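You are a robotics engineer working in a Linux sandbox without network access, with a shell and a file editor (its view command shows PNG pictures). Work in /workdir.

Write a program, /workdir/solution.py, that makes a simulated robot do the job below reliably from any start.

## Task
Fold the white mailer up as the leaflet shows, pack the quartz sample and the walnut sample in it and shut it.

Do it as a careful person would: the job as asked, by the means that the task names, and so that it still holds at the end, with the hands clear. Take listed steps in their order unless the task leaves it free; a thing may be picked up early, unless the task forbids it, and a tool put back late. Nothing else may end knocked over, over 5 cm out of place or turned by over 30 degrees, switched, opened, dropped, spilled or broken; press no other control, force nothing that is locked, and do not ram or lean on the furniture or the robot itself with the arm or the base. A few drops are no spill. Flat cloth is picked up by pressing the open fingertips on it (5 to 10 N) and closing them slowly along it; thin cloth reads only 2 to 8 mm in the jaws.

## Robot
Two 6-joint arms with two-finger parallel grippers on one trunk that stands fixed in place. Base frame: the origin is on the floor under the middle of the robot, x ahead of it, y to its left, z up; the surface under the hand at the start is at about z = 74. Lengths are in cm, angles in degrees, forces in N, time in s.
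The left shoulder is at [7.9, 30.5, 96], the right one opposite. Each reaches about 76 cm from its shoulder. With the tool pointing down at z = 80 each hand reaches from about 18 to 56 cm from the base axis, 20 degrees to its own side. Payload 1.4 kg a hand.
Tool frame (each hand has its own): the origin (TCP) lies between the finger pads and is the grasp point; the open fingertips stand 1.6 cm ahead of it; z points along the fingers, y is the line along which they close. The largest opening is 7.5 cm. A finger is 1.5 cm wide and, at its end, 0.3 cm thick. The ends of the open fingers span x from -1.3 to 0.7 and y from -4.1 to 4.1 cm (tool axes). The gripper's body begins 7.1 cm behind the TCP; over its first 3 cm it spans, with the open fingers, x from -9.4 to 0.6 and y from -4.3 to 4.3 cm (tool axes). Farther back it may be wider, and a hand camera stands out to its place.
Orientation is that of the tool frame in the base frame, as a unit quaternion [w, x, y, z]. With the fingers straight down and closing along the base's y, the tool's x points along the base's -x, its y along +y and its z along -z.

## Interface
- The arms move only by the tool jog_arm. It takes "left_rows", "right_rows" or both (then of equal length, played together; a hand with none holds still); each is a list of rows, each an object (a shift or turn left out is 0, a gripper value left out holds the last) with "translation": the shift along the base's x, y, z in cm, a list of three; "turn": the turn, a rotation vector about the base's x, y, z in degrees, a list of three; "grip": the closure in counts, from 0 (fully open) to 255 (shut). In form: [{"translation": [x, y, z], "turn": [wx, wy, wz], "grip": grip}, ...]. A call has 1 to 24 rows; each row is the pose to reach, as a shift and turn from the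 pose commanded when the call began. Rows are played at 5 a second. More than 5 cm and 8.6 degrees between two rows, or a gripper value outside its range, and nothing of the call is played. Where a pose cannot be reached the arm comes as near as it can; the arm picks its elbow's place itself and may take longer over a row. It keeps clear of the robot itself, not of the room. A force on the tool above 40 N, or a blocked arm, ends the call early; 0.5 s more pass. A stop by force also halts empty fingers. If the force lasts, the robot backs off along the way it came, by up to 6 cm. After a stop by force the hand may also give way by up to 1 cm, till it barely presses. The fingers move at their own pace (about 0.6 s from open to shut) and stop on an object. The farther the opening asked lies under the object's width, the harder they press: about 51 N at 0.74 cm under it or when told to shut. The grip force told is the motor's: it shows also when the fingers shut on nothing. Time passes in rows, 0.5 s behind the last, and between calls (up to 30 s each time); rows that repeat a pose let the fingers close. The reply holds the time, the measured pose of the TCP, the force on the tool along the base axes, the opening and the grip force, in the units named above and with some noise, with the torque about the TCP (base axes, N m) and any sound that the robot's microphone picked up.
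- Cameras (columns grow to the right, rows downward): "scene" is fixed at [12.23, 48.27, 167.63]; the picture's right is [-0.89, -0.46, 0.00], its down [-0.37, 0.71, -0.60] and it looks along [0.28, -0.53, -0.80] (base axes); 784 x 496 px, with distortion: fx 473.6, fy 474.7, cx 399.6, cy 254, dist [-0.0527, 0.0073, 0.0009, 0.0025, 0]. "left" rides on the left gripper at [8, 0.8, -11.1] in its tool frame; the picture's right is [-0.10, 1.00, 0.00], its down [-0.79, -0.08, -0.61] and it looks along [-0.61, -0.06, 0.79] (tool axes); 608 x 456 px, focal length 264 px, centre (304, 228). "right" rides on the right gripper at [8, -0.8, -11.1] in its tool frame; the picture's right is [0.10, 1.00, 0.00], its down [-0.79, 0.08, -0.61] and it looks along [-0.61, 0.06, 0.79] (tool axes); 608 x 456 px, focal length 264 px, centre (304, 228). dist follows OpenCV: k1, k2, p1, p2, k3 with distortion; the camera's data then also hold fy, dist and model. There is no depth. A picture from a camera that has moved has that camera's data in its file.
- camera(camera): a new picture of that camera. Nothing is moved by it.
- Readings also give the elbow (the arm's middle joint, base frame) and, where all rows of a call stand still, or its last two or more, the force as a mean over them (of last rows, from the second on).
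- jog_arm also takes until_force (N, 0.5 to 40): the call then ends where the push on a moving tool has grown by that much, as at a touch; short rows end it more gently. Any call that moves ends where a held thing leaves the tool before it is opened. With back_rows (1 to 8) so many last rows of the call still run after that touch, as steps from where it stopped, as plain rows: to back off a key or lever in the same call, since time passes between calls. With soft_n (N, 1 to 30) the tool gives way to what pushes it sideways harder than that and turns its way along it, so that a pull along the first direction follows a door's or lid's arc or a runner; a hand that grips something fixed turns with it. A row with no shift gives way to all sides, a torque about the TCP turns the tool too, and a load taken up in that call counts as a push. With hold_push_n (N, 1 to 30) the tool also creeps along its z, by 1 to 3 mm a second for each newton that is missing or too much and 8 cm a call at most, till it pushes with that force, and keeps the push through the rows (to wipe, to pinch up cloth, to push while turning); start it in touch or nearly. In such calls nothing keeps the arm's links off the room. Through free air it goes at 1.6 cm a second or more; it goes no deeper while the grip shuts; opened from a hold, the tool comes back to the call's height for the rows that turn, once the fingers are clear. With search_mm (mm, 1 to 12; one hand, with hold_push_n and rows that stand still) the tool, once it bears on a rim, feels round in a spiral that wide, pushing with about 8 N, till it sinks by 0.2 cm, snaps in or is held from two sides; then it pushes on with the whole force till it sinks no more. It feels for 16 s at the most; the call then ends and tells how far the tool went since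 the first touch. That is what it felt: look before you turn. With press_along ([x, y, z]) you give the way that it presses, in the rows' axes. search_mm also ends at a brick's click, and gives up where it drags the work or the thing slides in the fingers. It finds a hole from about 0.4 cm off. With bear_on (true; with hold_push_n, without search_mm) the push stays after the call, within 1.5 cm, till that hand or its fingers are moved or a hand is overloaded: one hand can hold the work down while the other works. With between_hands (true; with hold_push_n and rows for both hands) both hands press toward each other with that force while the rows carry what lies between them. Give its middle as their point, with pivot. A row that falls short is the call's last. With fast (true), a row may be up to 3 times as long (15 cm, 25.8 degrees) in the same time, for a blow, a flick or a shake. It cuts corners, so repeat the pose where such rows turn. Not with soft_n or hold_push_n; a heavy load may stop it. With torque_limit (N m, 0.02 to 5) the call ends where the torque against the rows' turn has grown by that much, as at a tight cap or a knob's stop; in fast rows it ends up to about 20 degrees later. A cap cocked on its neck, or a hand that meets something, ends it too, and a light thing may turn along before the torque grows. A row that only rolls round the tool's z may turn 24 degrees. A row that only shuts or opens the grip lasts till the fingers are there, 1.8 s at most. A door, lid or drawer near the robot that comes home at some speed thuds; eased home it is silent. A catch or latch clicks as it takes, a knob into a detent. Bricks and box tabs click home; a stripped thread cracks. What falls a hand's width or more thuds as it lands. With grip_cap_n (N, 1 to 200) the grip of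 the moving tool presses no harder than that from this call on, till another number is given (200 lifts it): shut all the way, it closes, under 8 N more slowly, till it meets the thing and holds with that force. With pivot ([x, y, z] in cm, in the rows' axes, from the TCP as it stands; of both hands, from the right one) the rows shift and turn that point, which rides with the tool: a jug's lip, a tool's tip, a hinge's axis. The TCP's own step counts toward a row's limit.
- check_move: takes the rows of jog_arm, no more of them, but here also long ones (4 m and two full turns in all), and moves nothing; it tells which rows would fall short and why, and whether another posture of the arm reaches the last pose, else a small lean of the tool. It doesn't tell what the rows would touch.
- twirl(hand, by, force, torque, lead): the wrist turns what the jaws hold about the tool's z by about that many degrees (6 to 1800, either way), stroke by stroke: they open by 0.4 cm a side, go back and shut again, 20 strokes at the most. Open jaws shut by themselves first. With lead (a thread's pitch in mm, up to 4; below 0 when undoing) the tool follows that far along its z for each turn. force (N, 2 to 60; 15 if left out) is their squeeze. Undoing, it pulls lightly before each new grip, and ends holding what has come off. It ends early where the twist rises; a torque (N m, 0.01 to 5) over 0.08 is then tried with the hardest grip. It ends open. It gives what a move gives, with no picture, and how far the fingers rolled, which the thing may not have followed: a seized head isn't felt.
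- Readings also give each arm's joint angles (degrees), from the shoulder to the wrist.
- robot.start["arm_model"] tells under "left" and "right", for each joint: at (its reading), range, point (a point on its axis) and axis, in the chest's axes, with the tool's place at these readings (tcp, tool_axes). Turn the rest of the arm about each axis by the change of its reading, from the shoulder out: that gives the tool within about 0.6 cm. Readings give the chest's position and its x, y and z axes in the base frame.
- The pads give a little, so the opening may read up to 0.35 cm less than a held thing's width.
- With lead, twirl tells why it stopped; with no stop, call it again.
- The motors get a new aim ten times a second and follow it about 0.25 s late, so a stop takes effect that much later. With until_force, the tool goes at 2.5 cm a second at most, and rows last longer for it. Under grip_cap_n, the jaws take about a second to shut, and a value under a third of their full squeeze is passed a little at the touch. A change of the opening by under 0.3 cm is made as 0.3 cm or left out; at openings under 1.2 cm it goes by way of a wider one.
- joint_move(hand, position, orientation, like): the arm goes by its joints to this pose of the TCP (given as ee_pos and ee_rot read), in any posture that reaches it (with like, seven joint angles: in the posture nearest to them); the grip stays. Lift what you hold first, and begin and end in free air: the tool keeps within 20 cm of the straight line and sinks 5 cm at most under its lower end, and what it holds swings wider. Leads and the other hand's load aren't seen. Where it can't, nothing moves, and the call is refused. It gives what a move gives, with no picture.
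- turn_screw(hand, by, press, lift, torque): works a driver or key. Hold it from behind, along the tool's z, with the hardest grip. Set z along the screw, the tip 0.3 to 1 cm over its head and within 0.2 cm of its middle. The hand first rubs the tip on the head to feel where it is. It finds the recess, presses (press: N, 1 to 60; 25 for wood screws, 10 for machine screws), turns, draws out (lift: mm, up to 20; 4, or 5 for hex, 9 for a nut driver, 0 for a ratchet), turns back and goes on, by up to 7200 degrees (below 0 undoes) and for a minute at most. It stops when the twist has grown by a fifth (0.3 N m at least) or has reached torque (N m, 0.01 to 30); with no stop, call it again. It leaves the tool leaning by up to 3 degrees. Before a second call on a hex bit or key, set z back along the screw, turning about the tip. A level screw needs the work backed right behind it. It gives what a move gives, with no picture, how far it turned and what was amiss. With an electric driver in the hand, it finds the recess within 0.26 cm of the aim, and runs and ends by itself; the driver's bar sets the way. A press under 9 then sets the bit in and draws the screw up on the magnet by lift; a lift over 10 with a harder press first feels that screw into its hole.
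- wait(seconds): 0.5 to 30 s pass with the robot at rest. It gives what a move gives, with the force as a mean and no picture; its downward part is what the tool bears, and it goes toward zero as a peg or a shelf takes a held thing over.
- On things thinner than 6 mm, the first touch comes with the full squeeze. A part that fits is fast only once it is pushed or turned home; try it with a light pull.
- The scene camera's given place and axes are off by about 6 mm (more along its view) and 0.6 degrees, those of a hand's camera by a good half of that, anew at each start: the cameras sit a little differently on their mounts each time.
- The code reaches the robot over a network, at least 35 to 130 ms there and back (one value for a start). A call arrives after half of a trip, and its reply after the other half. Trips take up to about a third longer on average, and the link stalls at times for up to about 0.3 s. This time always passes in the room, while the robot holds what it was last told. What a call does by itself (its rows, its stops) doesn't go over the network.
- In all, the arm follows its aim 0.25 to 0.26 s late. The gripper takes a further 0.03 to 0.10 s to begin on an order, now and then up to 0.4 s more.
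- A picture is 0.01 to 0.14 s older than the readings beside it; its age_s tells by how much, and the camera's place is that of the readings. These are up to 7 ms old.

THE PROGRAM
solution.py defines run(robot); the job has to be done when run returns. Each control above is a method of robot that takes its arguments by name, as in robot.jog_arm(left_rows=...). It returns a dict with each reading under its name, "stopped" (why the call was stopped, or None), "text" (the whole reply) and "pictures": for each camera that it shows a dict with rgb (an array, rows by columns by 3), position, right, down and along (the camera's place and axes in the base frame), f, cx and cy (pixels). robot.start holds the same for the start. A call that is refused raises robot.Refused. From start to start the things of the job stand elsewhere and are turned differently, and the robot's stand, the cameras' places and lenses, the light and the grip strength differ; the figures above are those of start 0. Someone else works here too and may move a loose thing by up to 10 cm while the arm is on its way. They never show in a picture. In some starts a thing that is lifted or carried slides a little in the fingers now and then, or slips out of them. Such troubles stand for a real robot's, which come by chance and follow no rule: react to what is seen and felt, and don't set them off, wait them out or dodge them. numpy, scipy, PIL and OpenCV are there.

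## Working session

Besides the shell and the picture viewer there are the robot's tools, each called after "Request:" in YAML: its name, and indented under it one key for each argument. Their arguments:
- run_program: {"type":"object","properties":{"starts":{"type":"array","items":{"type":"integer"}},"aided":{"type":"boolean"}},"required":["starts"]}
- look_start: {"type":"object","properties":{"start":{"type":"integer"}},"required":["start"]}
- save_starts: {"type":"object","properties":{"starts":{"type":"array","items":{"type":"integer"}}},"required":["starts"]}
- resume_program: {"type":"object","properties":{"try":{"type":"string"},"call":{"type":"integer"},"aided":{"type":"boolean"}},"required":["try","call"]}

Start 0 reads:
time_s: 0.0
left_ee_pos: [30.76, 37.21, 95.09]
left_ee_rot: [-0.004, -0.002, 1.0, 0.003]
left_contact_force: [0.5, -0.6, -0.7]
left_moment: [-0.01, 0.01, 0.01]
left_opening: 7.5
left_grasp_force: 0.1
left_joint angles: [-13.6, 6.8, 0.0, 104.0, 69.4, 90.5, -13.4]
left_elbow: [10.99, 31.19, 122.21]
right_ee_pos: [31.81, -32.58, 97.86]
right_ee_rot: [0.002, -0.003, 1.0, 0.003]
right_contact_force: [-1.1, 0.3, -0.5]
right_moment: [0.0, 0.01, 0.03]
right_opening: 7.5
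right_grasp_force: 0.1
right_joint angles: [-5.0, 6.6, 0.0, 97.9, 75.3, 89.7, -5.3]
right_elbow: [11.01, -30.4, 122.2]
chest position: [0.0, 0.0, 95.99]
chest axes: [[1.0, -0.0002, 0.0], [0.0002, 1.0, 0.0], [0.0, 0.0, 1.0]]
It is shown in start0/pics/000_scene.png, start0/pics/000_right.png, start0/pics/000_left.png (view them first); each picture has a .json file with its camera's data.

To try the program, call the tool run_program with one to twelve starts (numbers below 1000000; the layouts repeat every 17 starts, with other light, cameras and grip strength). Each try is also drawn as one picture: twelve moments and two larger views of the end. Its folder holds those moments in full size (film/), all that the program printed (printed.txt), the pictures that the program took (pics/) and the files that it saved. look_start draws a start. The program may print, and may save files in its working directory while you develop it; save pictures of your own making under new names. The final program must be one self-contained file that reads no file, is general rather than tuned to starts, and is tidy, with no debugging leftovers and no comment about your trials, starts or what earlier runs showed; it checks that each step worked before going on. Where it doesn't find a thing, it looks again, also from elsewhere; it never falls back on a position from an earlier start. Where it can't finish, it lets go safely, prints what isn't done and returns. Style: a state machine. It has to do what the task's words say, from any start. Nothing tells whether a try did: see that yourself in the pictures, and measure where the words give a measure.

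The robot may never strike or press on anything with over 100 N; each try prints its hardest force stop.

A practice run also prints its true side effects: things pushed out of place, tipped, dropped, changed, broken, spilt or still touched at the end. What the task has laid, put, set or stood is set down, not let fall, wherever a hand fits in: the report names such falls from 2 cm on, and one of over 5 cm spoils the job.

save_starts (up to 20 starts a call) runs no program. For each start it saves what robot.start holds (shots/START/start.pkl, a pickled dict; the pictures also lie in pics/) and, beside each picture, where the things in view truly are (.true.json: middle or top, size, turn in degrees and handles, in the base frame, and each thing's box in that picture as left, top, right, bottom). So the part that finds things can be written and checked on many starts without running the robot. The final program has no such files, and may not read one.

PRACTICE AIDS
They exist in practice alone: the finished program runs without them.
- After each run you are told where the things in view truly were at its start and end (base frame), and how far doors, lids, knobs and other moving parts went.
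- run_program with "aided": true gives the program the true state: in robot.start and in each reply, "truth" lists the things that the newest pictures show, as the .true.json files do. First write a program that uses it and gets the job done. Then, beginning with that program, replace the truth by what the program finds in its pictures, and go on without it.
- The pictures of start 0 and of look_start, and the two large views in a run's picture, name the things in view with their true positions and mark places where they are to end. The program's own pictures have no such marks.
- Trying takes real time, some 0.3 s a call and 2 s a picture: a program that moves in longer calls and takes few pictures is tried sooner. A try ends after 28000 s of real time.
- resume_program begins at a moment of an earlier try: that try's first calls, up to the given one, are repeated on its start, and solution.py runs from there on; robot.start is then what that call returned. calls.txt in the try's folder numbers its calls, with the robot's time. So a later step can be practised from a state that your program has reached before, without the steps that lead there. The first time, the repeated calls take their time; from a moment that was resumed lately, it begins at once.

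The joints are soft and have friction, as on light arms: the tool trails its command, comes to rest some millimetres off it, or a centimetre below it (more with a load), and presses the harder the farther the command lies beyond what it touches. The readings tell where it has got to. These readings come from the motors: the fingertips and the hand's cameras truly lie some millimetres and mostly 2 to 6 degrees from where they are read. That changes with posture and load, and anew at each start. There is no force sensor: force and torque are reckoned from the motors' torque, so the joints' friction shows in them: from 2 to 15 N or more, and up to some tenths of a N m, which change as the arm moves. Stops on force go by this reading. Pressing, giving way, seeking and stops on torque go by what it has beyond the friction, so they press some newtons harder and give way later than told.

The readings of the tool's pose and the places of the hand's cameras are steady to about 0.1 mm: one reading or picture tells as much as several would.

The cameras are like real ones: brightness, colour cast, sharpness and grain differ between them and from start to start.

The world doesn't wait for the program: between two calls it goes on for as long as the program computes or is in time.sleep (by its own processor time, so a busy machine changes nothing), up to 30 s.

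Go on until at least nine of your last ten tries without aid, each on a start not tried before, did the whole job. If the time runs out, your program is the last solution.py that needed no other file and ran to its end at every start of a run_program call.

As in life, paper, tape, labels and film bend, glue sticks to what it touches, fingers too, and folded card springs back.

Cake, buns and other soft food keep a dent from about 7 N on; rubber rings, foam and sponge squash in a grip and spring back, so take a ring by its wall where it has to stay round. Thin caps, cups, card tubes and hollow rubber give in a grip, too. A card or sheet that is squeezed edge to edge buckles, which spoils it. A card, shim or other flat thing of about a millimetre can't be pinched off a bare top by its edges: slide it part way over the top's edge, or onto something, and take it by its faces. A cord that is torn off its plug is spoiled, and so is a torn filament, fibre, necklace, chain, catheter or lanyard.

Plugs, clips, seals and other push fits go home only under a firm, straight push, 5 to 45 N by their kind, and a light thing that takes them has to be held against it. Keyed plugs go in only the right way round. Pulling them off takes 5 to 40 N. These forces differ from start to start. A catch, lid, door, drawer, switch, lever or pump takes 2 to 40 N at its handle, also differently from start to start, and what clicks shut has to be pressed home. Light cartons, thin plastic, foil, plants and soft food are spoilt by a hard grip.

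```bash
cd /workdir; ls -laR . | head -50; cat start0/pics/*.json; nproc; free -g; python3 -V
```

```text
.:
total 16
drwxr-xr-x  4 agent agent 4096 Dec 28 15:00 .
drwxr-xr-x 22 root  root  4096 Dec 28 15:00 ..
drwxr-xr-x  2 agent agent 4096 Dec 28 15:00 pics
drwxr-xr-x  3 agent agent 4096 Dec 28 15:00 start0

./pics:
total 8
drwxr-xr-x 2 agent agent 4096 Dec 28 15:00 .
drwxr-xr-x 4 agent agent 4096 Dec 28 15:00 ..

./start0:
total 12
drwxr-xr-x 3 agent agent 4096 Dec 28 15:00 .
drwxr-xr-x 4 agent agent 4096 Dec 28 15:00 ..
drwxr-xr-x 2 agent agent 4096 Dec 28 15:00 pics

./start0/pics:
total 1252
drwxr-xr-x 2 agent agent   4096 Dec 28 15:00 .
drwxr-xr-x 3 agent agent   4096 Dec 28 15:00 ..
-rw-r--r-- 1 agent agent    195 Jan  1  1970 000_left.json
-rw-r--r-- 1 agent agent 311447 Jan  1  1970 000_left.png
-rw-r--r-- 1 agent agent    197 Jan  1  1970 000_right.json
-rw-r--r-- 1 agent agent 386357 Jan  1  1970 000_right.png
-rw-r--r-- 1 agent agent    273 Jan  1  1970 000_scene.json
-rw-r--r-- 1 agent agent 555113 Jan  1  1970 000_scene.png
{"position": [22.65, 37.64, 106.18], "right": [0.094, 0.9955, 0.0075], "down": [0.7909, -0.0793, 0.6068], "along": [0.6048, -0.0511, -0.7948], "f": 263.6, "cx": 304.0, "cy": 228.0, "age_s": 0.03}{"position": [23.82, -33.42, 108.89], "right": [-0.1031, 0.9946, 0.0042], "down": [0.7835, 0.0786, 0.6165], "along": [0.6129, 0.0669, -0.7873], "f": 263.6, "cx": 304.0, "cy": 228.0, "age_s": 0.047}{"position": [12.23, 48.27, 167.63], "right": [-0.8856, -0.4644, 0.0], "down": [-0.3723, 0.71, -0.5977], "along": [0.2776, -0.5293, -0.8017], "f": 473.6, "cx": 399.6, "cy": 254.0, "fy": 474.7, "dist": [-0.0527, 0.0073, 0.0009, 0.0025, 0], "model": "radial", "age_s": 0.104}2
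               total        used        free      shared  buff/cache   available
Mem:               3           0           3           0           0           3
Swap:              0           0           0
Python 3.13.15
```

View /workdir/start0/pics/000_scene.png

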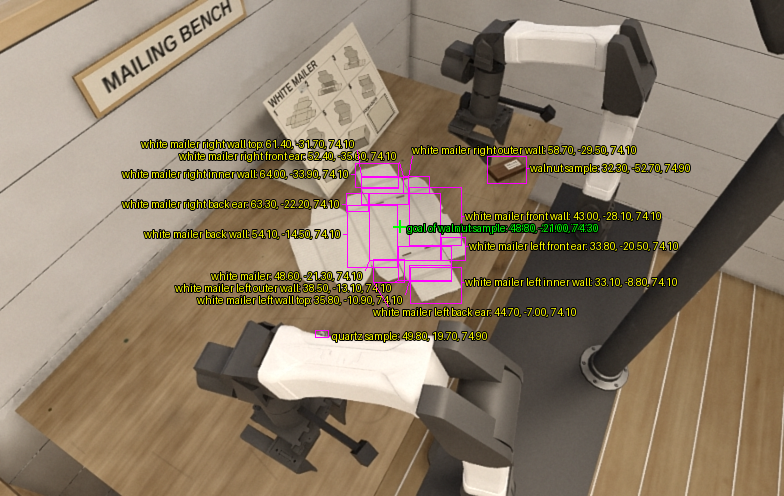

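View /workdir/start0/pics/000_right.png

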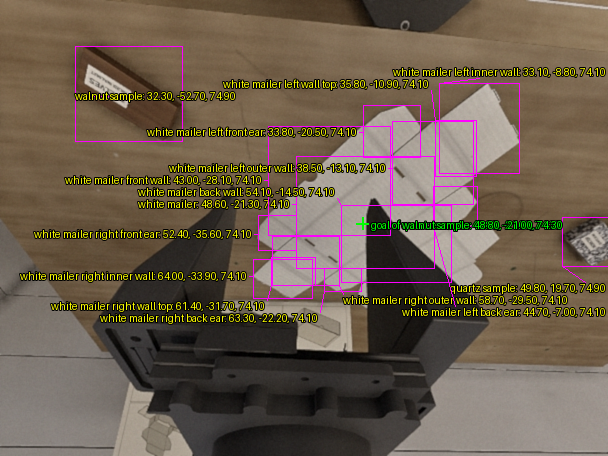

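View /workdir/start0/pics/000_left.png

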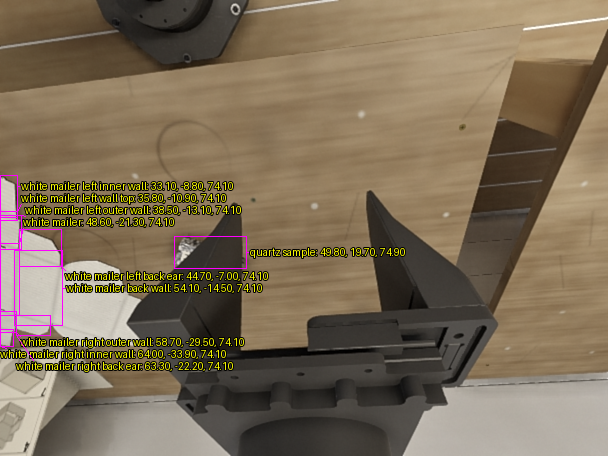

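Request:
save_starts:
  starts: [0,1,2,3,4,5,6,7,8,9,10,11,12,13,14,15,16]

```text
shots/0: start.pkl, pics/000_scene.true.json, pics/000_right.true.json, pics/000_left.true.json
shots/1: start.pkl, pics/000_scene.true.json, pics/000_right.true.json, pics/000_left.true.json
shots/2: start.pkl, pics/000_scene.true.json, pics/000_right.true.json, pics/000_left.true.json
shots/3: start.pkl, pics/000_scene.true.json, pics/000_right.true.json, pics/000_left.true.json
shots/4: start.pkl, pics/000_scene.true.json, pics/000_right.true.json, pics/000_left.true.json
shots/5: start.pkl, pics/000_scene.true.json, pics/000_right.true.json, pics/000_left.true.json
shots/6: start.pkl, pics/000_scene.true.json, pics/000_right.true.json, pics/000_left.true.json
shots/7: start.pkl, pics/000_scene.true.json, pics/000_right.true.json, pics/000_left.true.json
shots/8: start.pkl, pics/000_scene.true.json, pics/000_right.true.json, pics/000_left.true.json
shots/9: start.pkl, pics/000_scene.true.json, pics/000_right.true.json, pics/000_left.true.json
shots/10: start.pkl, pics/000_scene.true.json, pics/000_right.true.json, pics/000_left.true.json
shots/11: start.pkl, pics/000_scene.true.json, pics/000_right.true.json, pics/000_left.true.json
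shots/12: start.pkl, pics/000_scene.true.json, pics/000_right.true.json, pics/000_left.true.json
shots/13: start.pkl, pics/000_scene.true.json, pics/000_right.true.json, pics/000_left.true.json
shots/14: start.pkl, pics/000_scene.true.json, pics/000_right.true.json, pics/000_left.true.json
shots/15: start.pkl, pics/000_scene.true.json, pics/000_right.true.json, pics/000_left.true.json
shots/16: start.pkl, pics/000_scene.true.json, pics/000_right.true.json, pics/000_left.true.json
```

```bash
cd /workdir; ls -R shots/0; cat shots/0/pics/000_scene.true.json; echo; python3 -c "
import pickle,numpy as np
d=pickle.load(open('shots/0/start.pkl','rb'))
for k,v in d.items():
    if k=='pictures':
        for c,p in v.items(): print(c,{a:(b if a!='rgb' else b.shape) for a,b in p.items()})
    else: print(k,':',v)
"; pip list 2>/dev/null
```

```text
shots/0:
pics
start.pkl

shots/0/pics:
000_left.json
000_left.png
000_left.true.json
000_right.json
000_right.png
000_right.true.json
000_scene.json
000_scene.png
000_scene.true.json
{"time_s": 0.0, "things": [{"name": "white mailer", "centre": [48.6, -21.3, 74.1], "size": [19.6, 11.3, 0.3], "yaw": -39.0, "tilt": 0, "foot_top_z": [74.0, 74.3], "box": [369, 193, 440, 260]}, {"name": "quartz sample", "centre": [49.8, 19.7, 74.9], "size": [10.0, 5.0, 1.8], "yaw": -124.0, "tilt": 0, "foot_top_z": [74.0, 75.8], "box": [315, 330, 328, 337]}, {"name": "white mailer inside", "top": [48.8, -21.0, 74.3], "size": [15.2, 8.6], "yaw": -39.0}, {"name": "walnut sample", "centre": [32.3, -52.7, 74.9], "size": [10.0, 5.0, 1.8], "yaw": -122.0, "tilt": 0, "foot_top_z": [74.0, 75.8], "box": [487, 156, 526, 183]}, {"name": "white mailer front wall", "centre": [43.0, -28.1, 74.1], "moves": "turns", "axis": [-0.78, 0.63, 0.0], "pivot": [45.0, -25.7, 74.1],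 "now": 0.0, "shut_open": [90.0, 0.0], "box": [409, 187, 461, 245]}, {"name": "white mailer left front ear", "centre": [33.8, -20.5, 74.1], "handles": [[32.5, -18.9, 74.1]], "moves": "turns", "axis": [0.63, 0.78, 0.0], "pivot": [35.6, -22.2, 74.1], "now": -0.0, "shut_open": [90.0, 0.0], "box": [441, 237, 465, 260]}, {"name": "white mailer left outer wall", "centre": [38.5, -13.1, 74.1], "moves": "turns", "axis": [0.63, 0.78, 0.0], "pivot": [40.9, -15.1, 74.1], "now": -0.0, "shut_open": [90.0, 0.0], "box": [398, 246, 451, 280]}, {"name": "white mailer right front ear", "centre": [52.4, -35.6, 74.1], "handles": [[54.2, -36.5, 74.1]], "moves": "turns", "axis": [-0.63, -0.78, 0.0], "pivot": [50.3, -34.2, 74.1], "now": -0.0, "shut_open": [90.0, 0.0], "box": [403, 176, 429, 193]}, {"name": "white mailer left wall top", "centre": [35.8, -10.9, 74.1], "moves": "turns", "axis": [0.63, 0.78, 0.0], "pivot": [36.1, -11.1, 74.1], "now": 0.0, "shut_open": [90.0, 0.0], "box": [409, 265, 451, 281]}, {"name": "white mailer left inner wall", "centre": [33.1, -8.8, 74.1], "handles": [[31.3, -7.3, 74.1]], "moves": "turns", "axis": [0.63, 0.78, 0.0], "pivot": [35.5, -10.7, 74.1], "now": 0.0, "shut_open": [90.0, 0.0], "box": [410, 267, 461, 303]}, {"name": "white mailer right outer wall", "centre": [58.7, -29.5, 74.1], "moves": "turns", "axis": [-0.63, -0.78, 0.0], "pivot": [56.2, -27.5, 74.1], "now": -0.0, "shut_open": [90.0, 0.0], "box": [361, 177, 408, 204]}, {"name": "white mailer left back ear", "centre": [44.7, -7.0, 74.1], "handles": [[43.0, -6.1, 74.1]], "moves": "turns", "axis": [0.63, 0.78, 0.0], "pivot": [46.8, -8.4, 74.1], "now": 0.0, "shut_open": [90.0, 0.0], "box": [373, 259, 404, 282]}, {"name": "white mailer back wall", "centre": [54.1, -14.5, 74.1], "moves": "turns", "axis":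 [0.78, -0.63, 0.0], "pivot": [52.1, -16.9, 74.1], "now": -0.0, "shut_open": [90.0, 0.0], "box": [347, 205, 397, 267]}, {"name": "white mailer right wall top", "centre": [61.4, -31.7, 74.1], "moves": "turns", "axis": [-0.63, -0.78, 0.0], "pivot": [61.1, -31.5, 74.1], "now": 0.0, "shut_open": [90.0, 0.0], "box": [361, 176, 398, 188]}, {"name": "white mailer right inner wall", "centre": [64.0, -33.9, 74.1], "handles": [[65.8, -35.4, 74.1]], "moves": "turns", "axis": [-0.63, -0.78, 0.0], "pivot": [61.6, -31.9, 74.1], "now": 0.0, "shut_open": [90.0, 0.0], "box": [355, 163, 398, 187]}, {"name": "white mailer right back ear", "centre": [63.3, -22.2, 74.1], "handles": [[64.6, -23.7, 74.1]], "moves": "turns", "axis": [-0.63, -0.78, 0.0], "pivot": [61.5, -20.4, 74.1], "now": 0.0, "shut_open": [90.0, 0.0], "box": [346, 193, 368, 211]}]}
stopped : None
text : time_s: 0.0
left_ee_pos: [30.76, 37.21, 95.09]
left_ee_rot: [-0.004, -0.002, 1.0, 0.003]
left_contact_force: [0.5, -0.6, -0.7]
left_moment: [-0.01, 0.01, 0.01]
left_opening: 7.5
left_grasp_force: 0.1
left_joint angles: [-13.6, 6.8, 0.0, 104.0, 69.4, 90.5, -13.4]
left_elbow: [10.99, 31.19, 122.21]
right_ee_pos: [31.81, -32.58, 97.86]
right_ee_rot: [0.002, -0.003, 1.0, 0.003]
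right_contact_force: [-1.1, 0.3, -0.5]
right_moment: [0.0, 0.01, 0.03]
right_opening: 7.5
right_grasp_force: 0.1
right_joint angles: [-5.0, 6.6, 0.0, 97.9, 75.3, 89.7, -5.3]
right_elbow: [11.01, -30.4, 122.2]
chest position: [0.0, 0.0, 95.99]
chest axes: [[1.0, -0.0002, 0.0], [0.0002, 1.0, 0.0], [0.0, 0.0, 1.0]]
time_s : 0.0
left_ee_pos : [30.76, 37.21, 95.09]
left_ee_rot : [-0.004, -0.002, 1.0, 0.003]
left_contact_force : [0.5, -0.6, -0.7]
left_moment : [-0.01, 0.01, 0.01]
left_opening : 7.5
left_grasp_force : 0.1
left_joint angles : [-13.6, 6.8, 0.0, 104.0, 69.4, 90.5, -13.4]
left_elbow : [10.99, 31.19, 122.21]
right_ee_pos : [31.81, -32.58, 97.86]
right_ee_rot : [0.002, -0.003, 1.0, 0.003]
right_contact_force : [-1.1, 0.3, -0.5]
right_moment : [0.0, 0.01, 0.03]
right_opening : 7.5
right_grasp_force : 0.1
right_joint angles : [-5.0, 6.6, 0.0, 97.9, 75.3, 89.7, -5.3]
right_elbow : [11.01, -30.4, 122.2]
chest position : [0.0, 0.0, 95.99]
chest axes : [[1.0, -0.0002, 0.0], [0.0002, 1.0, 0.0], [0.0, 0.0, 1.0]]
scene {'position': array([ 12.23,  48.27, 167.63]), 'right': array([-0.8856, -0.4644,  0.    ]), 'down': array([-0.3723,  0.71  , -0.5977]), 'along': array([ 0.2776, -0.5293, -0.8017]), 'f': 473.6, 'cx': 399.6, 'cy': 254.0, 'fy': 474.7, 'dist': array([-0.0527,  0.0073,  0.0009,  0.0025,  0.    ]), 'model': 'radial', 'age_s': 0.104, 'rgb': (496, 784, 3)}
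right {'position': array([ 23.82, -33.42, 108.89]), 'right': array([-0.1031,  0.9946,  0.0042]), 'down': array([0.7835, 0.0786, 0.6165]), 'along': array([ 0.6129,  0.0669, -0.7873]), 'f': 263.6, 'cx': 304.0, 'cy': 228.0, 'age_s': 0.047, 'rgb': (456, 608, 3)}
left {'position': array([ 22.65,  37.64, 106.18]), 'right': array([0.094 , 0.9955, 0.0075]), 'down': array([ 0.7909, -0.0793,  0.6068]), 'along': array([ 0.6048, -0.0511, -0.7948]), 'f': 263.6, 'cx': 304.0, 'cy': 228.0, 'age_s': 0.03, 'rgb': (456, 608, 3)}
arm_model : {'left': {'at': [-13.59, 6.81, 0.0, 104.04, 69.41, 90.52, -13.38], 'range': [[-148.0, 173.0], [-88.0, 118.0], [0.0, 0.0], [2.0, 175.0], [-88.0, 88.0], [2.0, 178.0], [-118.0, 118.0]], 'point': [[6.0, 30.0, -4.09], [7.94, 30.47, 0.0], [7.94, 30.47, 0.0], [10.99, 31.2, 26.21], [35.32, 37.09, 23.1], [39.12, 38.01, 15.68], [35.26, 37.11, 12.17]], 'axis': [[0.0, 0.0, -1.0], [-0.235, 0.972, 0.0], [0.0, 0.0, 0.0], [-0.235, 0.972, 0.0], [-0.235, 0.972, 0.0], [0.972, 0.235, -0.0047], [0.0067, -0.0078, 0.9999]], 'slides': [False, False, False, False, False, False, False], 'tcp': [30.77, 37.19, -0.9], 'tool_axes': [[-1.0, -0.0037, 0.0067], [-0.0036, 1.0, 0.0078], [-0.0067, 0.0078, -0.9999]]}, 'right': {'at': [-4.98, 6.59, 0.0, 97.89, 75.29, 89.72, -5.32], 'range': [[-148.0, 173.0], [-88.0, 118.0], [0.0, 0.0], [2.0, 175.0], [-88.0, 88.0], [2.0, 178.0], [-118.0, 118.0]], 'point': [[6.0, -30.0, -4.09], [7.99, -30.17, 0.0], [7.99, -30.17, 0.0], [11.01, -30.43, 26.23], [36.14, -32.62, 25.91], [40.1, -32.97, 18.52], [36.18, -32.61, 14.98]], 'axis': [[0.0, 0.0, 1.0], [0.0868, 0.9962, 0.0], [0.0, 0.0, 0.0], [0.0868, 0.9962, 0.0], [0.0868, 0.9962, 0.0], [-0.9962, 0.0868, -0.0039], [0.0043, 0.0045, -1.0]], 'slides': [False, False, False, False, False, False, False], 'tcp': [31.84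, -32.58, 1.86], 'tool_axes': [[-1.0, -0.006, -0.0044], [-0.006, 1.0, 0.0045], [0.0043, 0.0045, -1.0]]}}
```

```bash
cd /workdir; python3 -c "
from PIL import Image, ImageDraw
ims=[Image.open(f'shots/{i}/pics/000_scene.png').convert('RGB') for i in range(17)]
for k,(a,b) in enumerate([(0,6),(6,12),(12,17)]):
    M=Image.new('RGB',(784*2,496*3))
    for j,i in enumerate(range(a,b)):
        im=ims[i].copy(); ImageDraw.Draw(im).text((5,5),str(i),fill=(255,0,0))
        M.paste(im,((j%2)*784,(j//2)*496))
    M.save(f'pics/m{k}.png')
"
```

```text
(no output)
```

View /workdir/pics/m0.png

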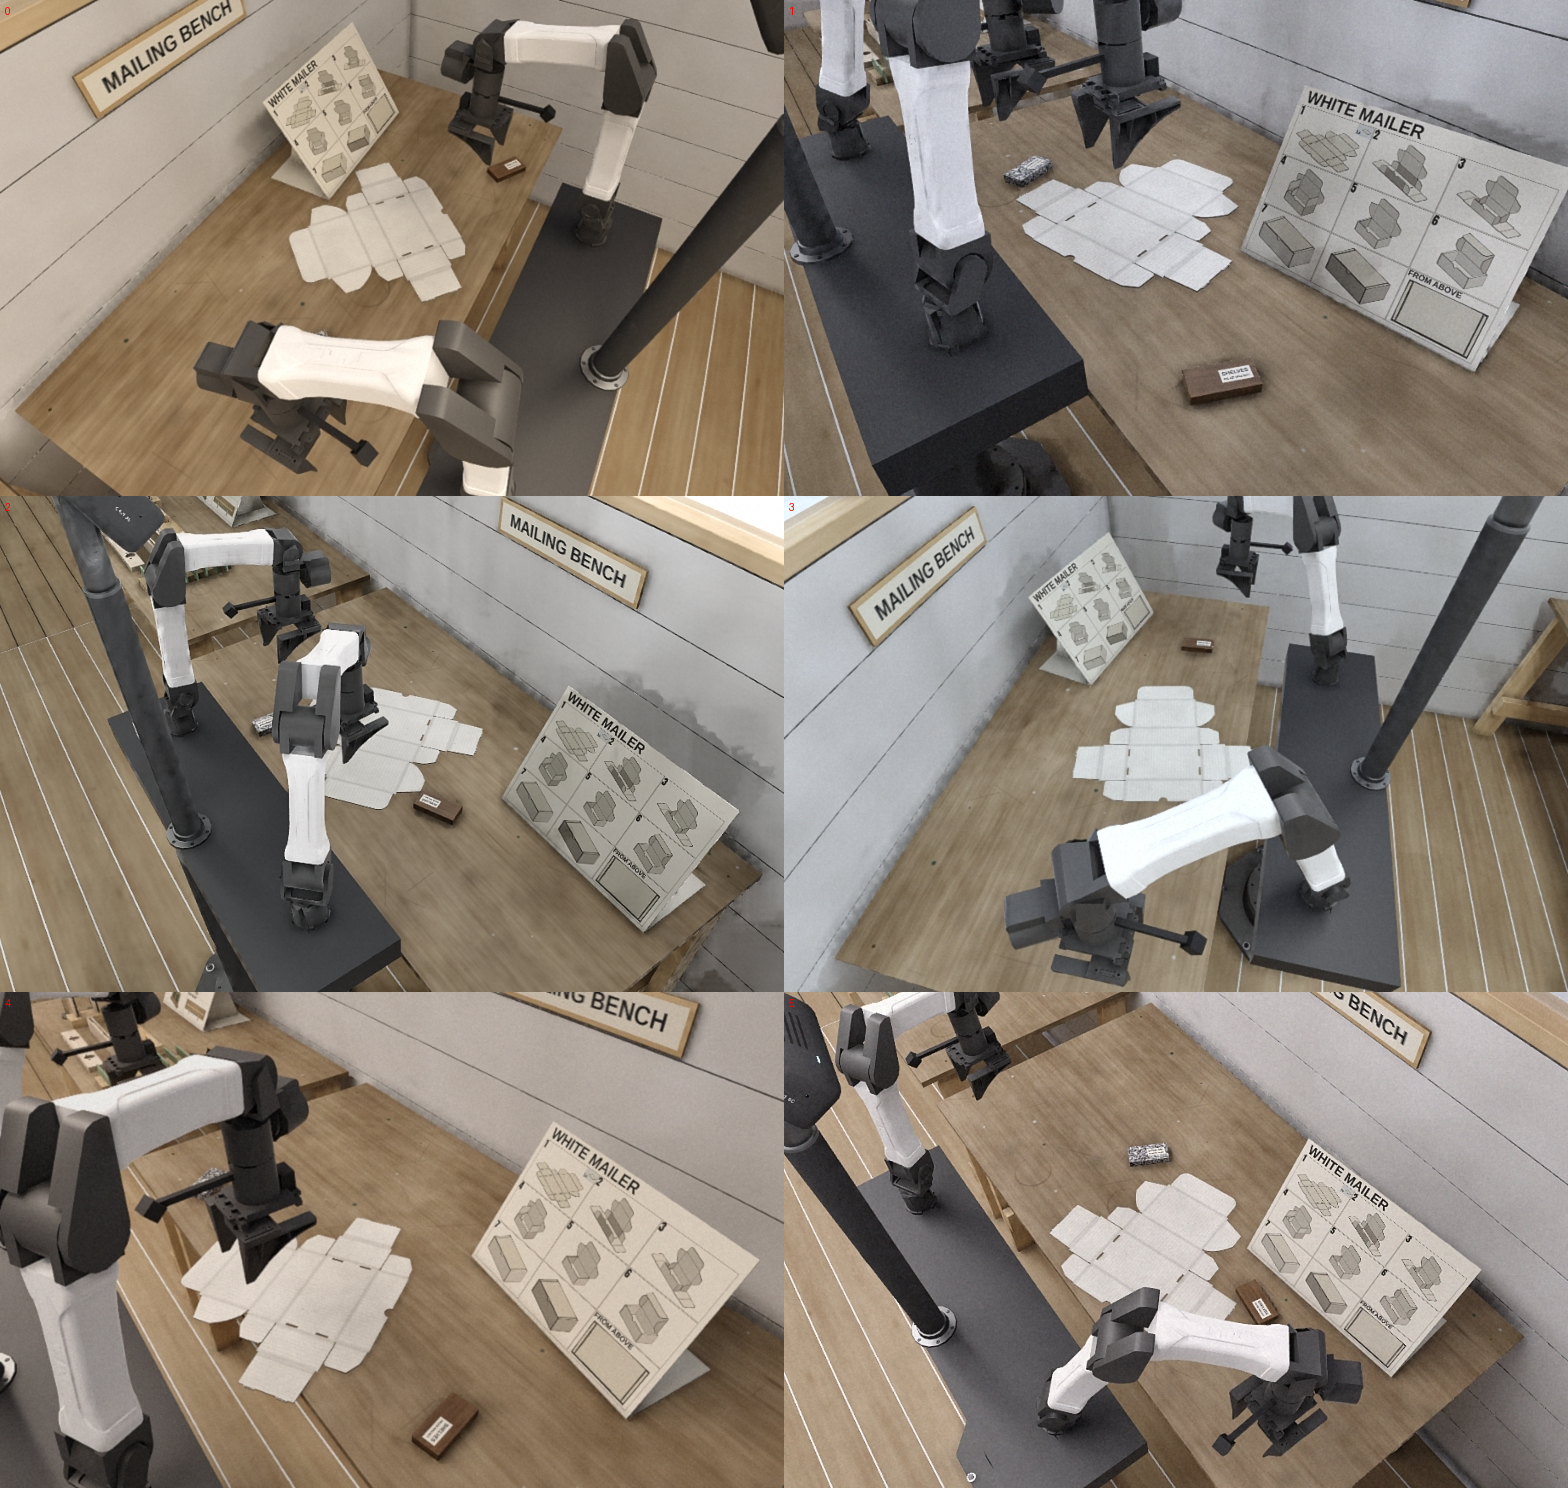

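View /workdir/pics/m1.png

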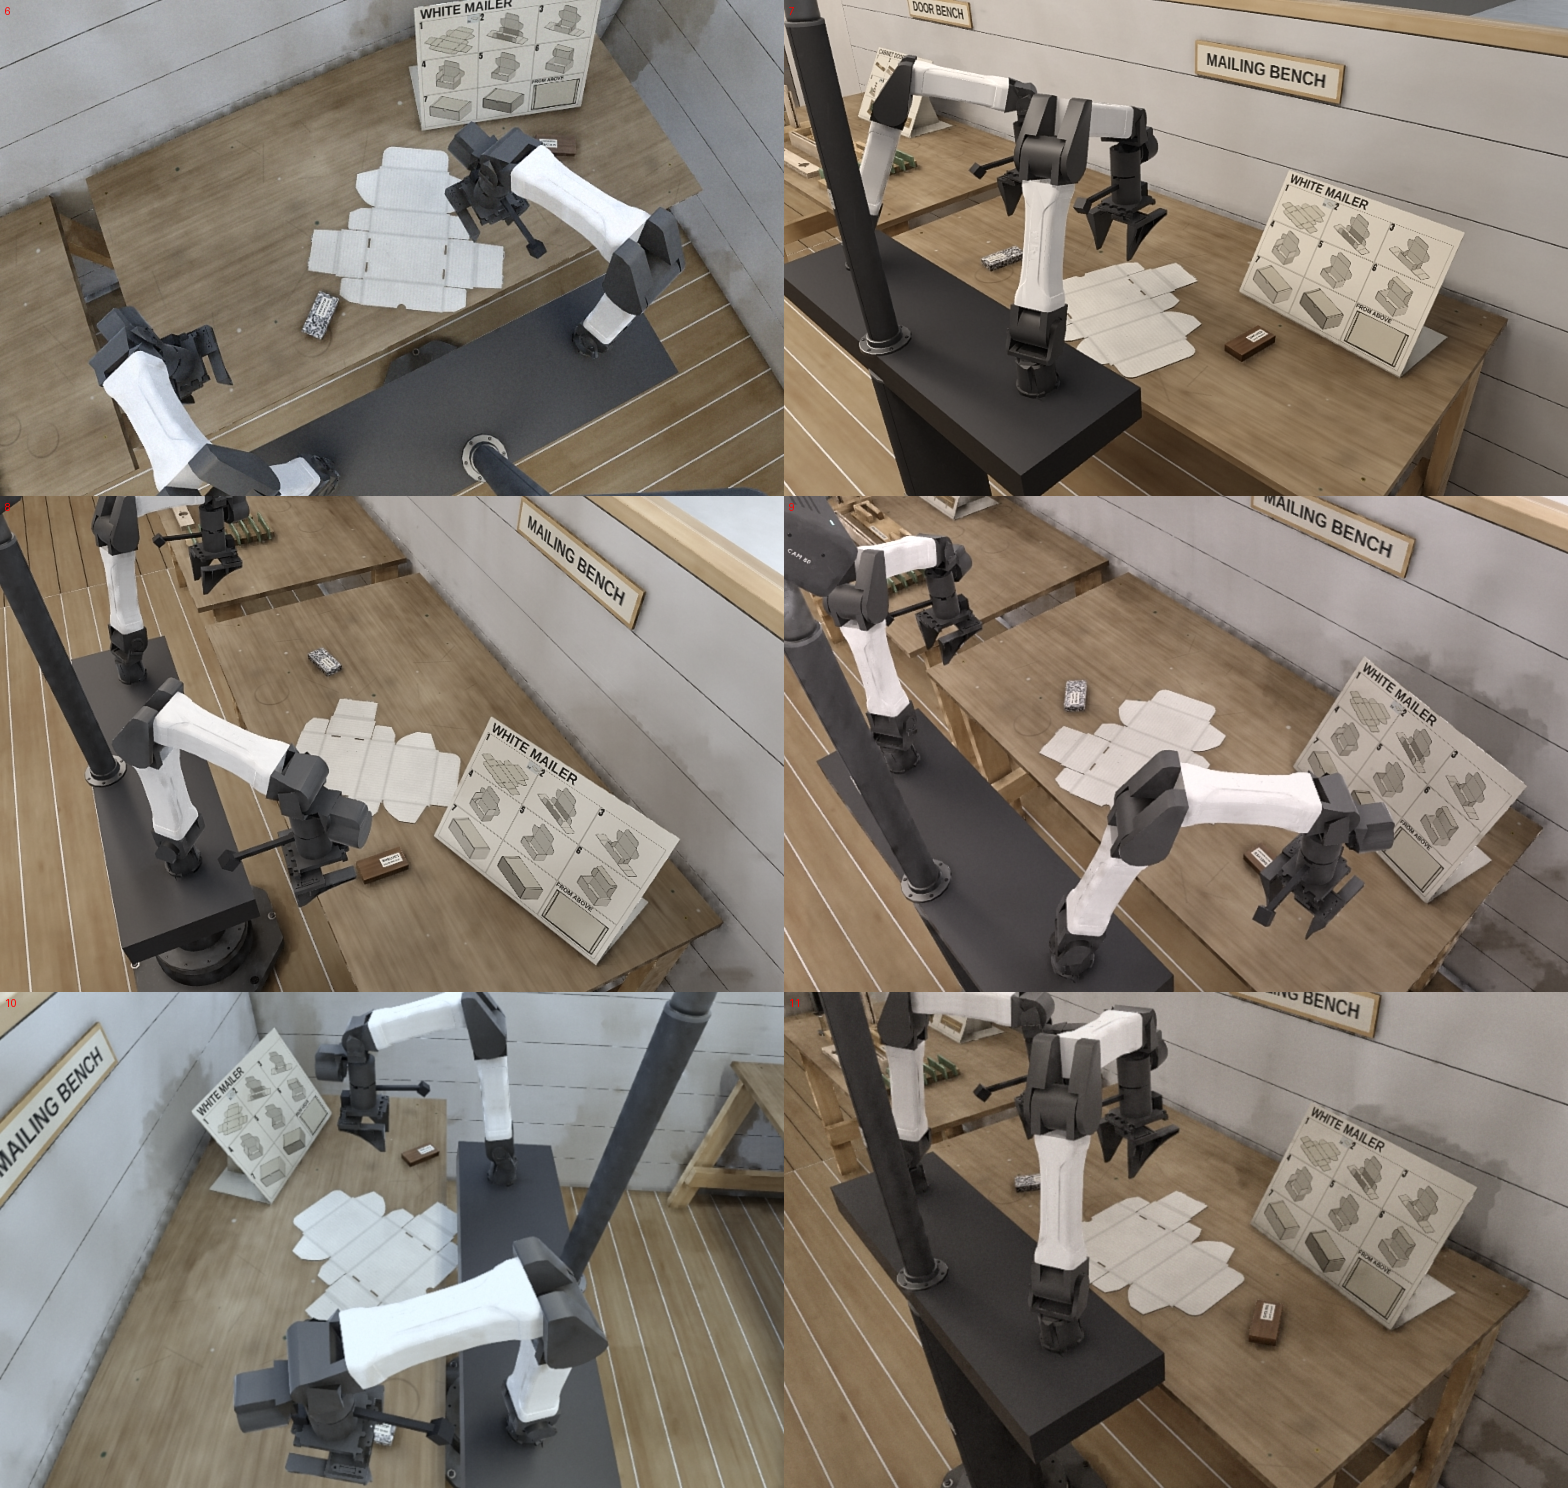

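View /workdir/pics/m2.png

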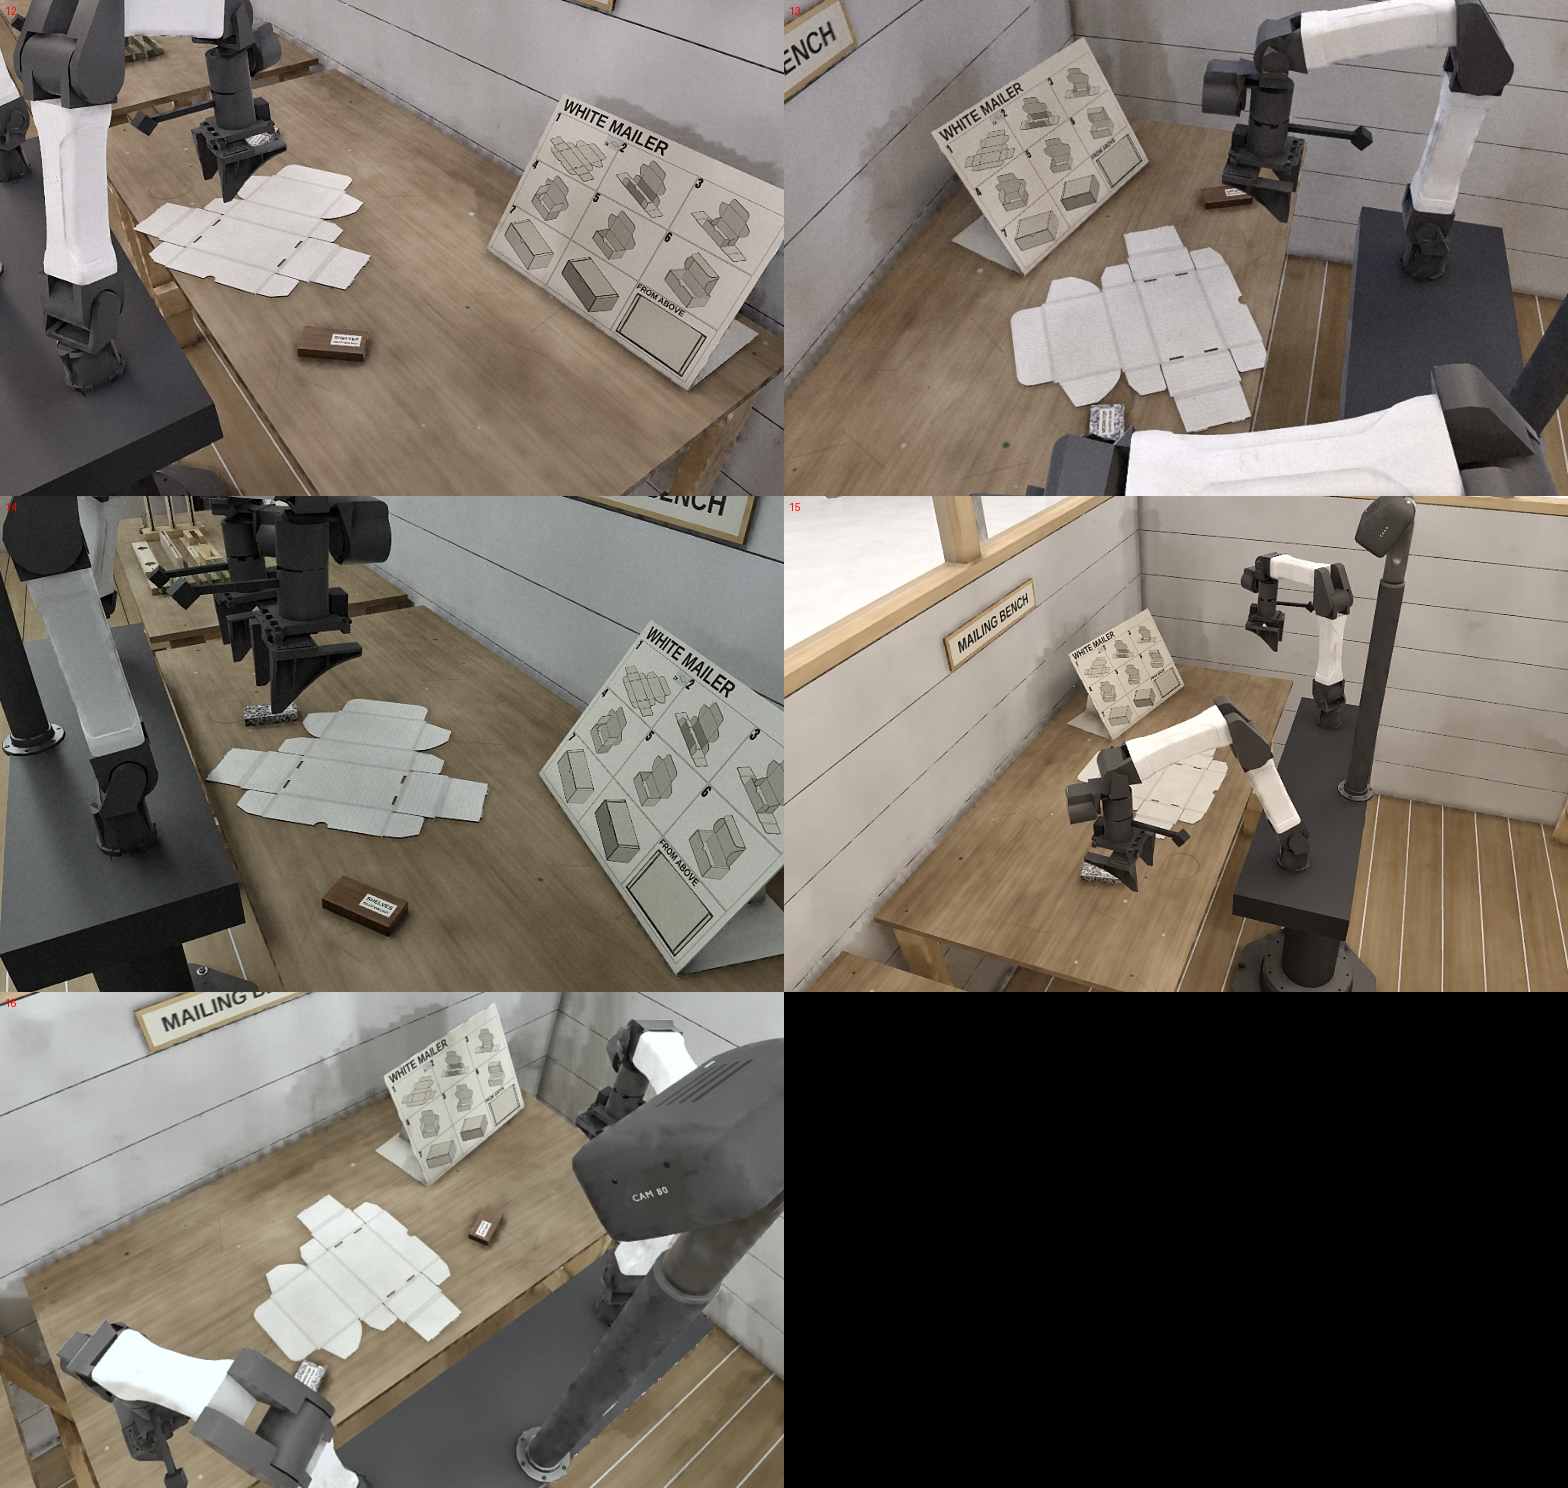

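```bash
cd /workdir; python3 -c "
import json,pickle,numpy as np
for i in range(17):
    T={}
    for c in ['scene','left','right']:
        for t in json.load(open(f'shots/{i}/pics/000_{c}.true.json'))['things']:
            T[t['name']]=t
    d=pickle.load(open(f'shots/{i}/start.pkl','rb'))
    print(i,[ (n.split()[0],T[n]['centre'],T[n]['size'],T[n]['yaw']) for n in ['white mailer','quartz sample','walnut sample'] if n in T], T['white mailer inside']['size'], d['pictures']['scene']['position'])
    print('    ', [n for n in T if not n.startswith('white mailer') and 'sample' not in n], len(T))
"
```

```text
0 [('white', [48.6, -21.3, 74.1], [19.6, 11.3, 0.3], -39.0), ('quartz', [49.8, 19.7, 74.9], [10.0, 5.0, 1.8], -124.0), ('walnut', [32.3, -52.7, 74.9], [10.0, 5.0, 1.8], -122.0)] [15.2, 8.6] [ 12.23  48.27 167.63]
     [] 16
1 [('white', [41.5, -7.7, 74.1], [19.6, 11.3, 0.3], -74.0), ('quartz', [37.2, 21.2, 74.9], [10.0, 5.0, 1.8], 24.0), ('walnut', [33.5, -48.5, 74.9], [10.0, 5.0, 1.8], -23.0)] [15.2, 8.6] [ -3.19 -88.9  138.88]
     [] 16
2 [('white', [53.5, 13.6, 74.1], [19.6, 11.3, 0.3], 126.0), ('quartz', [28.4, 30.8, 74.9], [10.0, 5.0, 1.8], 176.0), ('walnut', [45.6, -16.3, 74.9], [10.0, 5.0, 1.8], 115.0)] [15.2, 8.6] [-16.67 -90.06 188.03]
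     [] 16
3 [('white', [43.6, -1.7, 74.1], [19.6, 11.3, 0.3], -167.0), ('quartz', [47.6, 28.5, 74.9], [10.0, 5.0, 1.8], 165.0), ('walnut', [44.5, -50.4, 74.9], [10.0, 5.0, 1.8], -176.0)] [15.2, 8.6] [ 24.1   65.56 164.87]
     [] 6
4 [('white', [48.4, -5.3, 74.1], [19.6, 11.3, 0.3], 31.0), ('quartz', [44.7, 41.6, 74.9], [10.0, 5.0, 1.8], -149.0), ('walnut', [47.5, -38.9, 74.9], [10.0, 5.0, 1.8], -168.0)] [15.2, 8.6] [ 12.54 -72.72 150.65]
     [] 16
5 [('white', [39.0, -6.7, 74.1], [19.6, 11.3, 0.3], -72.0), ('quartz', [59.3, 19.0, 74.9], [10.0, 5.0, 1.8], -28.0), ('walnut', [54.1, -29.7, 74.9], [10.0, 5.0, 1.8], -100.0)] [15.2, 8.6] [  2.06 -73.59 200.14]
     [] 10
6 [('white', [40.3, -5.1, 74.1], [19.6, 11.3, 0.3], -121.0), ('quartz', [36.6, 18.6, 74.9], [10.0, 5.0, 1.8], -48.0), ('walnut', [50.0, -51.8, 74.9], [10.0, 5.0, 1.8], 62.0)] [15.2, 8.6] [ 16.64   6.93 185.78]
     [] 16
7 [('white', [42.5, -5.8, 74.1], [19.6, 11.3, 0.3], 162.0), ('quartz', [38.4, 25.5, 74.9], [10.0, 5.0, 1.8], 172.0), ('walnut', [49.9, -42.0, 74.9], [10.0, 5.0, 1.8], -8.0)] [15.2, 8.6] [ -41.29 -101.38  155.42]
     [] 16
8 [('white', [45.5, -9.2, 74.1], [19.6, 11.3, 0.3], -124.0), ('quartz', [55.4, 28.0, 74.9], [10.0, 5.0, 1.8], -78.0), ('walnut', [43.3, -39.7, 74.9], [10.0, 5.0, 1.8], -2.0)] [15.2, 8.6] [  13.39 -109.44  190.97]
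     [] 10
9 [('white', [46.0, 2.8, 74.1], [19.6, 11.3, 0.3], -70.0), ('quartz', [51.6, 32.4, 74.9], [10.0, 5.0, 1.8], -130.0), ('walnut', [49.1, -35.9, 74.9], [10.0, 5.0, 1.8], 84.0)] [15.2, 8.6] [-14.3  -78.14 187.22]
     [] 9
10 [('white', [31.3, -10.9, 74.1], [19.6, 11.3, 0.3], -129.0), ('quartz', [33.0, 28.2, 74.9], [10.0, 5.0, 1.8], 170.0), ('walnut', [26.2, -50.2, 74.9], [10.0, 5.0, 1.8], -145.0)] [15.2, 8.6] [ 25.71  58.45 165.18]
     [] 16
11 [('white', [38.2, -2.2, 74.1], [19.6, 11.3, 0.3], -173.0), ('quartz', [35.7, 31.2, 74.9], [10.0, 5.0, 1.8], -27.0), ('walnut', [42.3, -41.6, 74.9], [10.0, 5.0, 1.8], 35.0)] [15.2, 8.6] [-28.03 -98.76 159.38]
     [] 16
12 [('white', [38.3, -0.4, 74.1], [19.6, 11.3, 0.3], -58.0), ('quartz', [57.8, 34.8, 74.9], [10.0, 5.0, 1.8], -142.0), ('walnut', [37.7, -33.0, 74.9], [10.0, 5.0, 1.8], -42.0)] [15.2, 8.6] [  6.46 -95.82 145.02]
     [] 16
13 [('white', [44.4, -20.4, 74.1], [19.6, 11.3, 0.3], -60.0), ('quartz', [48.6, 5.9, 74.9], [10.0, 5.0, 1.8], -73.0), ('walnut', [42.7, -53.8, 74.9], [10.0, 5.0, 1.8], -155.0)] [15.2, 8.6] [ 24.76  52.04 159.53]
     [] 16
14 [('white', [39.6, -15.0, 74.1], [19.6, 11.3, 0.3], -40.0), ('quartz', [34.7, 11.8, 74.9], [10.0, 5.0, 1.8], -13.0), ('walnut', [31.5, -42.5, 74.9], [10.0, 5.0, 1.8], -55.0)] [15.2, 8.6] [  9.62 -98.65 136.86]
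     [] 16
15 [('white', [44.5, -3.3, 74.1], [19.6, 11.3, 0.3], -92.0), ('quartz', [50.2, 36.2, 74.9], [10.0, 5.0, 1.8], -170.0), ('walnut', [46.2, -32.1, 74.9], [10.0, 5.0, 1.8], -80.0)] [15.2, 8.6] [ -3.42 137.21 187.95]
     [] 8
16 [('white', [49.9, -3.8, 74.1], [19.6, 11.3, 0.3], 6.0), ('quartz', [33.2, 24.8, 74.9], [10.0, 5.0, 1.8], -59.0), ('walnut', [42.0, -31.1, 74.9], [10.0, 5.0, 1.8], 116.0)] [15.2, 8.6] [ -9.72  32.53 178.26]
     [] 7
```

```bash
cd /workdir; python3 -c "
import cv2,numpy as np
im=cv2.imread('shots/1/pics/000_scene.png')
src=np.float32([[521,85],[790,147],[693,370],[457,247]])
dst=np.float32([[0,0],[1400,0],[1400,1100],[0,1100]])
H=cv2.getPerspectiveTransform(src,dst)
cv2.imwrite('pics/leaf.png',cv2.warpPerspective(im,H,(1400,1100),flags=cv2.INTER_CUBIC))
"
cat shots/1/pics/000_scene.true.json | python3 -c "
import json,sys,numpy as np
T=json.load(sys.stdin)['things']
m=T[0]; c=np.array(m['centre']); a=np.radians(m['yaw']); R=np.array([[np.cos(a),-np.sin(a),0],[np.sin(a),np.cos(a),0],[0,0,1]])
for t in T:
    print(t['name'],{k:np.round((np.array(t[k])-c)@R,2).tolist() for k in ['centre','pivot','handles','top'] if k in t}, np.round(np.array(t.get('axis',[0,0,0]))@R,2))
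"
```

```text
white mailer {'centre': [0.0, 0.0, 0.0]} [0. 0. 0.]
quartz sample {'centre': [-28.97, 3.83, 0.8]} [0. 0. 0.]
white mailer inside {'top': [0.01, 0.41, 0.2]} [0. 0. 0.]
walnut sample {'centre': [37.01, -18.94, 0.8]} [0. 0. 0.]
white mailer left front ear {'centre': [-12.04, -8.61, 0.0], 'pivot': [-9.5, -8.82, 0.0], 'handles': [[-13.99, -8.16, 0.0]]} [0.01 1.   0.  ]
white mailer right front ear {'centre': [11.96, -8.73, 0.0], 'pivot': [9.4, -8.94, 0.0], 'handles': [[13.93, -8.36, 0.0]]} [-0.01 -1.    0.  ]
white mailer left wall top {'centre': [-16.5, 0.15, 0.0], 'pivot': [-16.08, 0.14, 0.0]} [0.01 1.   0.  ]
white mailer left outer wall {'centre': [-12.98, 0.08, 0.0], 'pivot': [-9.85, 0.12, 0.0]} [0.01 1.   0.  ]
white mailer left inner wall {'centre': [-19.92, 0.2, 0.0], 'pivot': [-16.81, 0.14, 0.0], 'handles': [[-22.22, 0.13, 0.0]]} [0.01 1.   0.  ]
white mailer front wall {'centre': [-0.01, -8.74, 0.0], 'pivot': [-0.05, -5.6, 0.0]} [-1.    0.01  0.  ]
white mailer right outer wall {'centre': [12.98, -0.08, 0.0], 'pivot': [9.88, -0.02, 0.0]} [-0.01 -1.    0.  ]
white mailer right wall top {'centre': [16.5, -0.15, 0.0], 'pivot': [16.18, -0.17, 0.0]} [-0.01 -1.    0.  ]
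white mailer right inner wall {'centre': [19.94, -0.1, 0.0], 'pivot': [16.81, -0.14, 0.0], 'handles': [[22.22, -0.13, 0.0]]} [-0.01 -1.    0.  ]
white mailer left back ear {'centre': [-11.96, 8.73, 0.0], 'pivot': [-9.4, 8.94, 0.0], 'handles': [[-13.84, 8.34, 0.0]]} [0.01 1.   0.  ]
white mailer right back ear {'centre': [12.04, 8.61, 0.0], 'pivot': [9.6, 8.8, 0.0], 'handles': [[13.99, 8.16, 0.0]]} [-0.01 -1.    0.  ]
white mailer back wall {'centre': [0.04, 8.83, 0.0], 'pivot': [0.07, 5.7, 0.0]} [ 1.   -0.01  0.  ]
```

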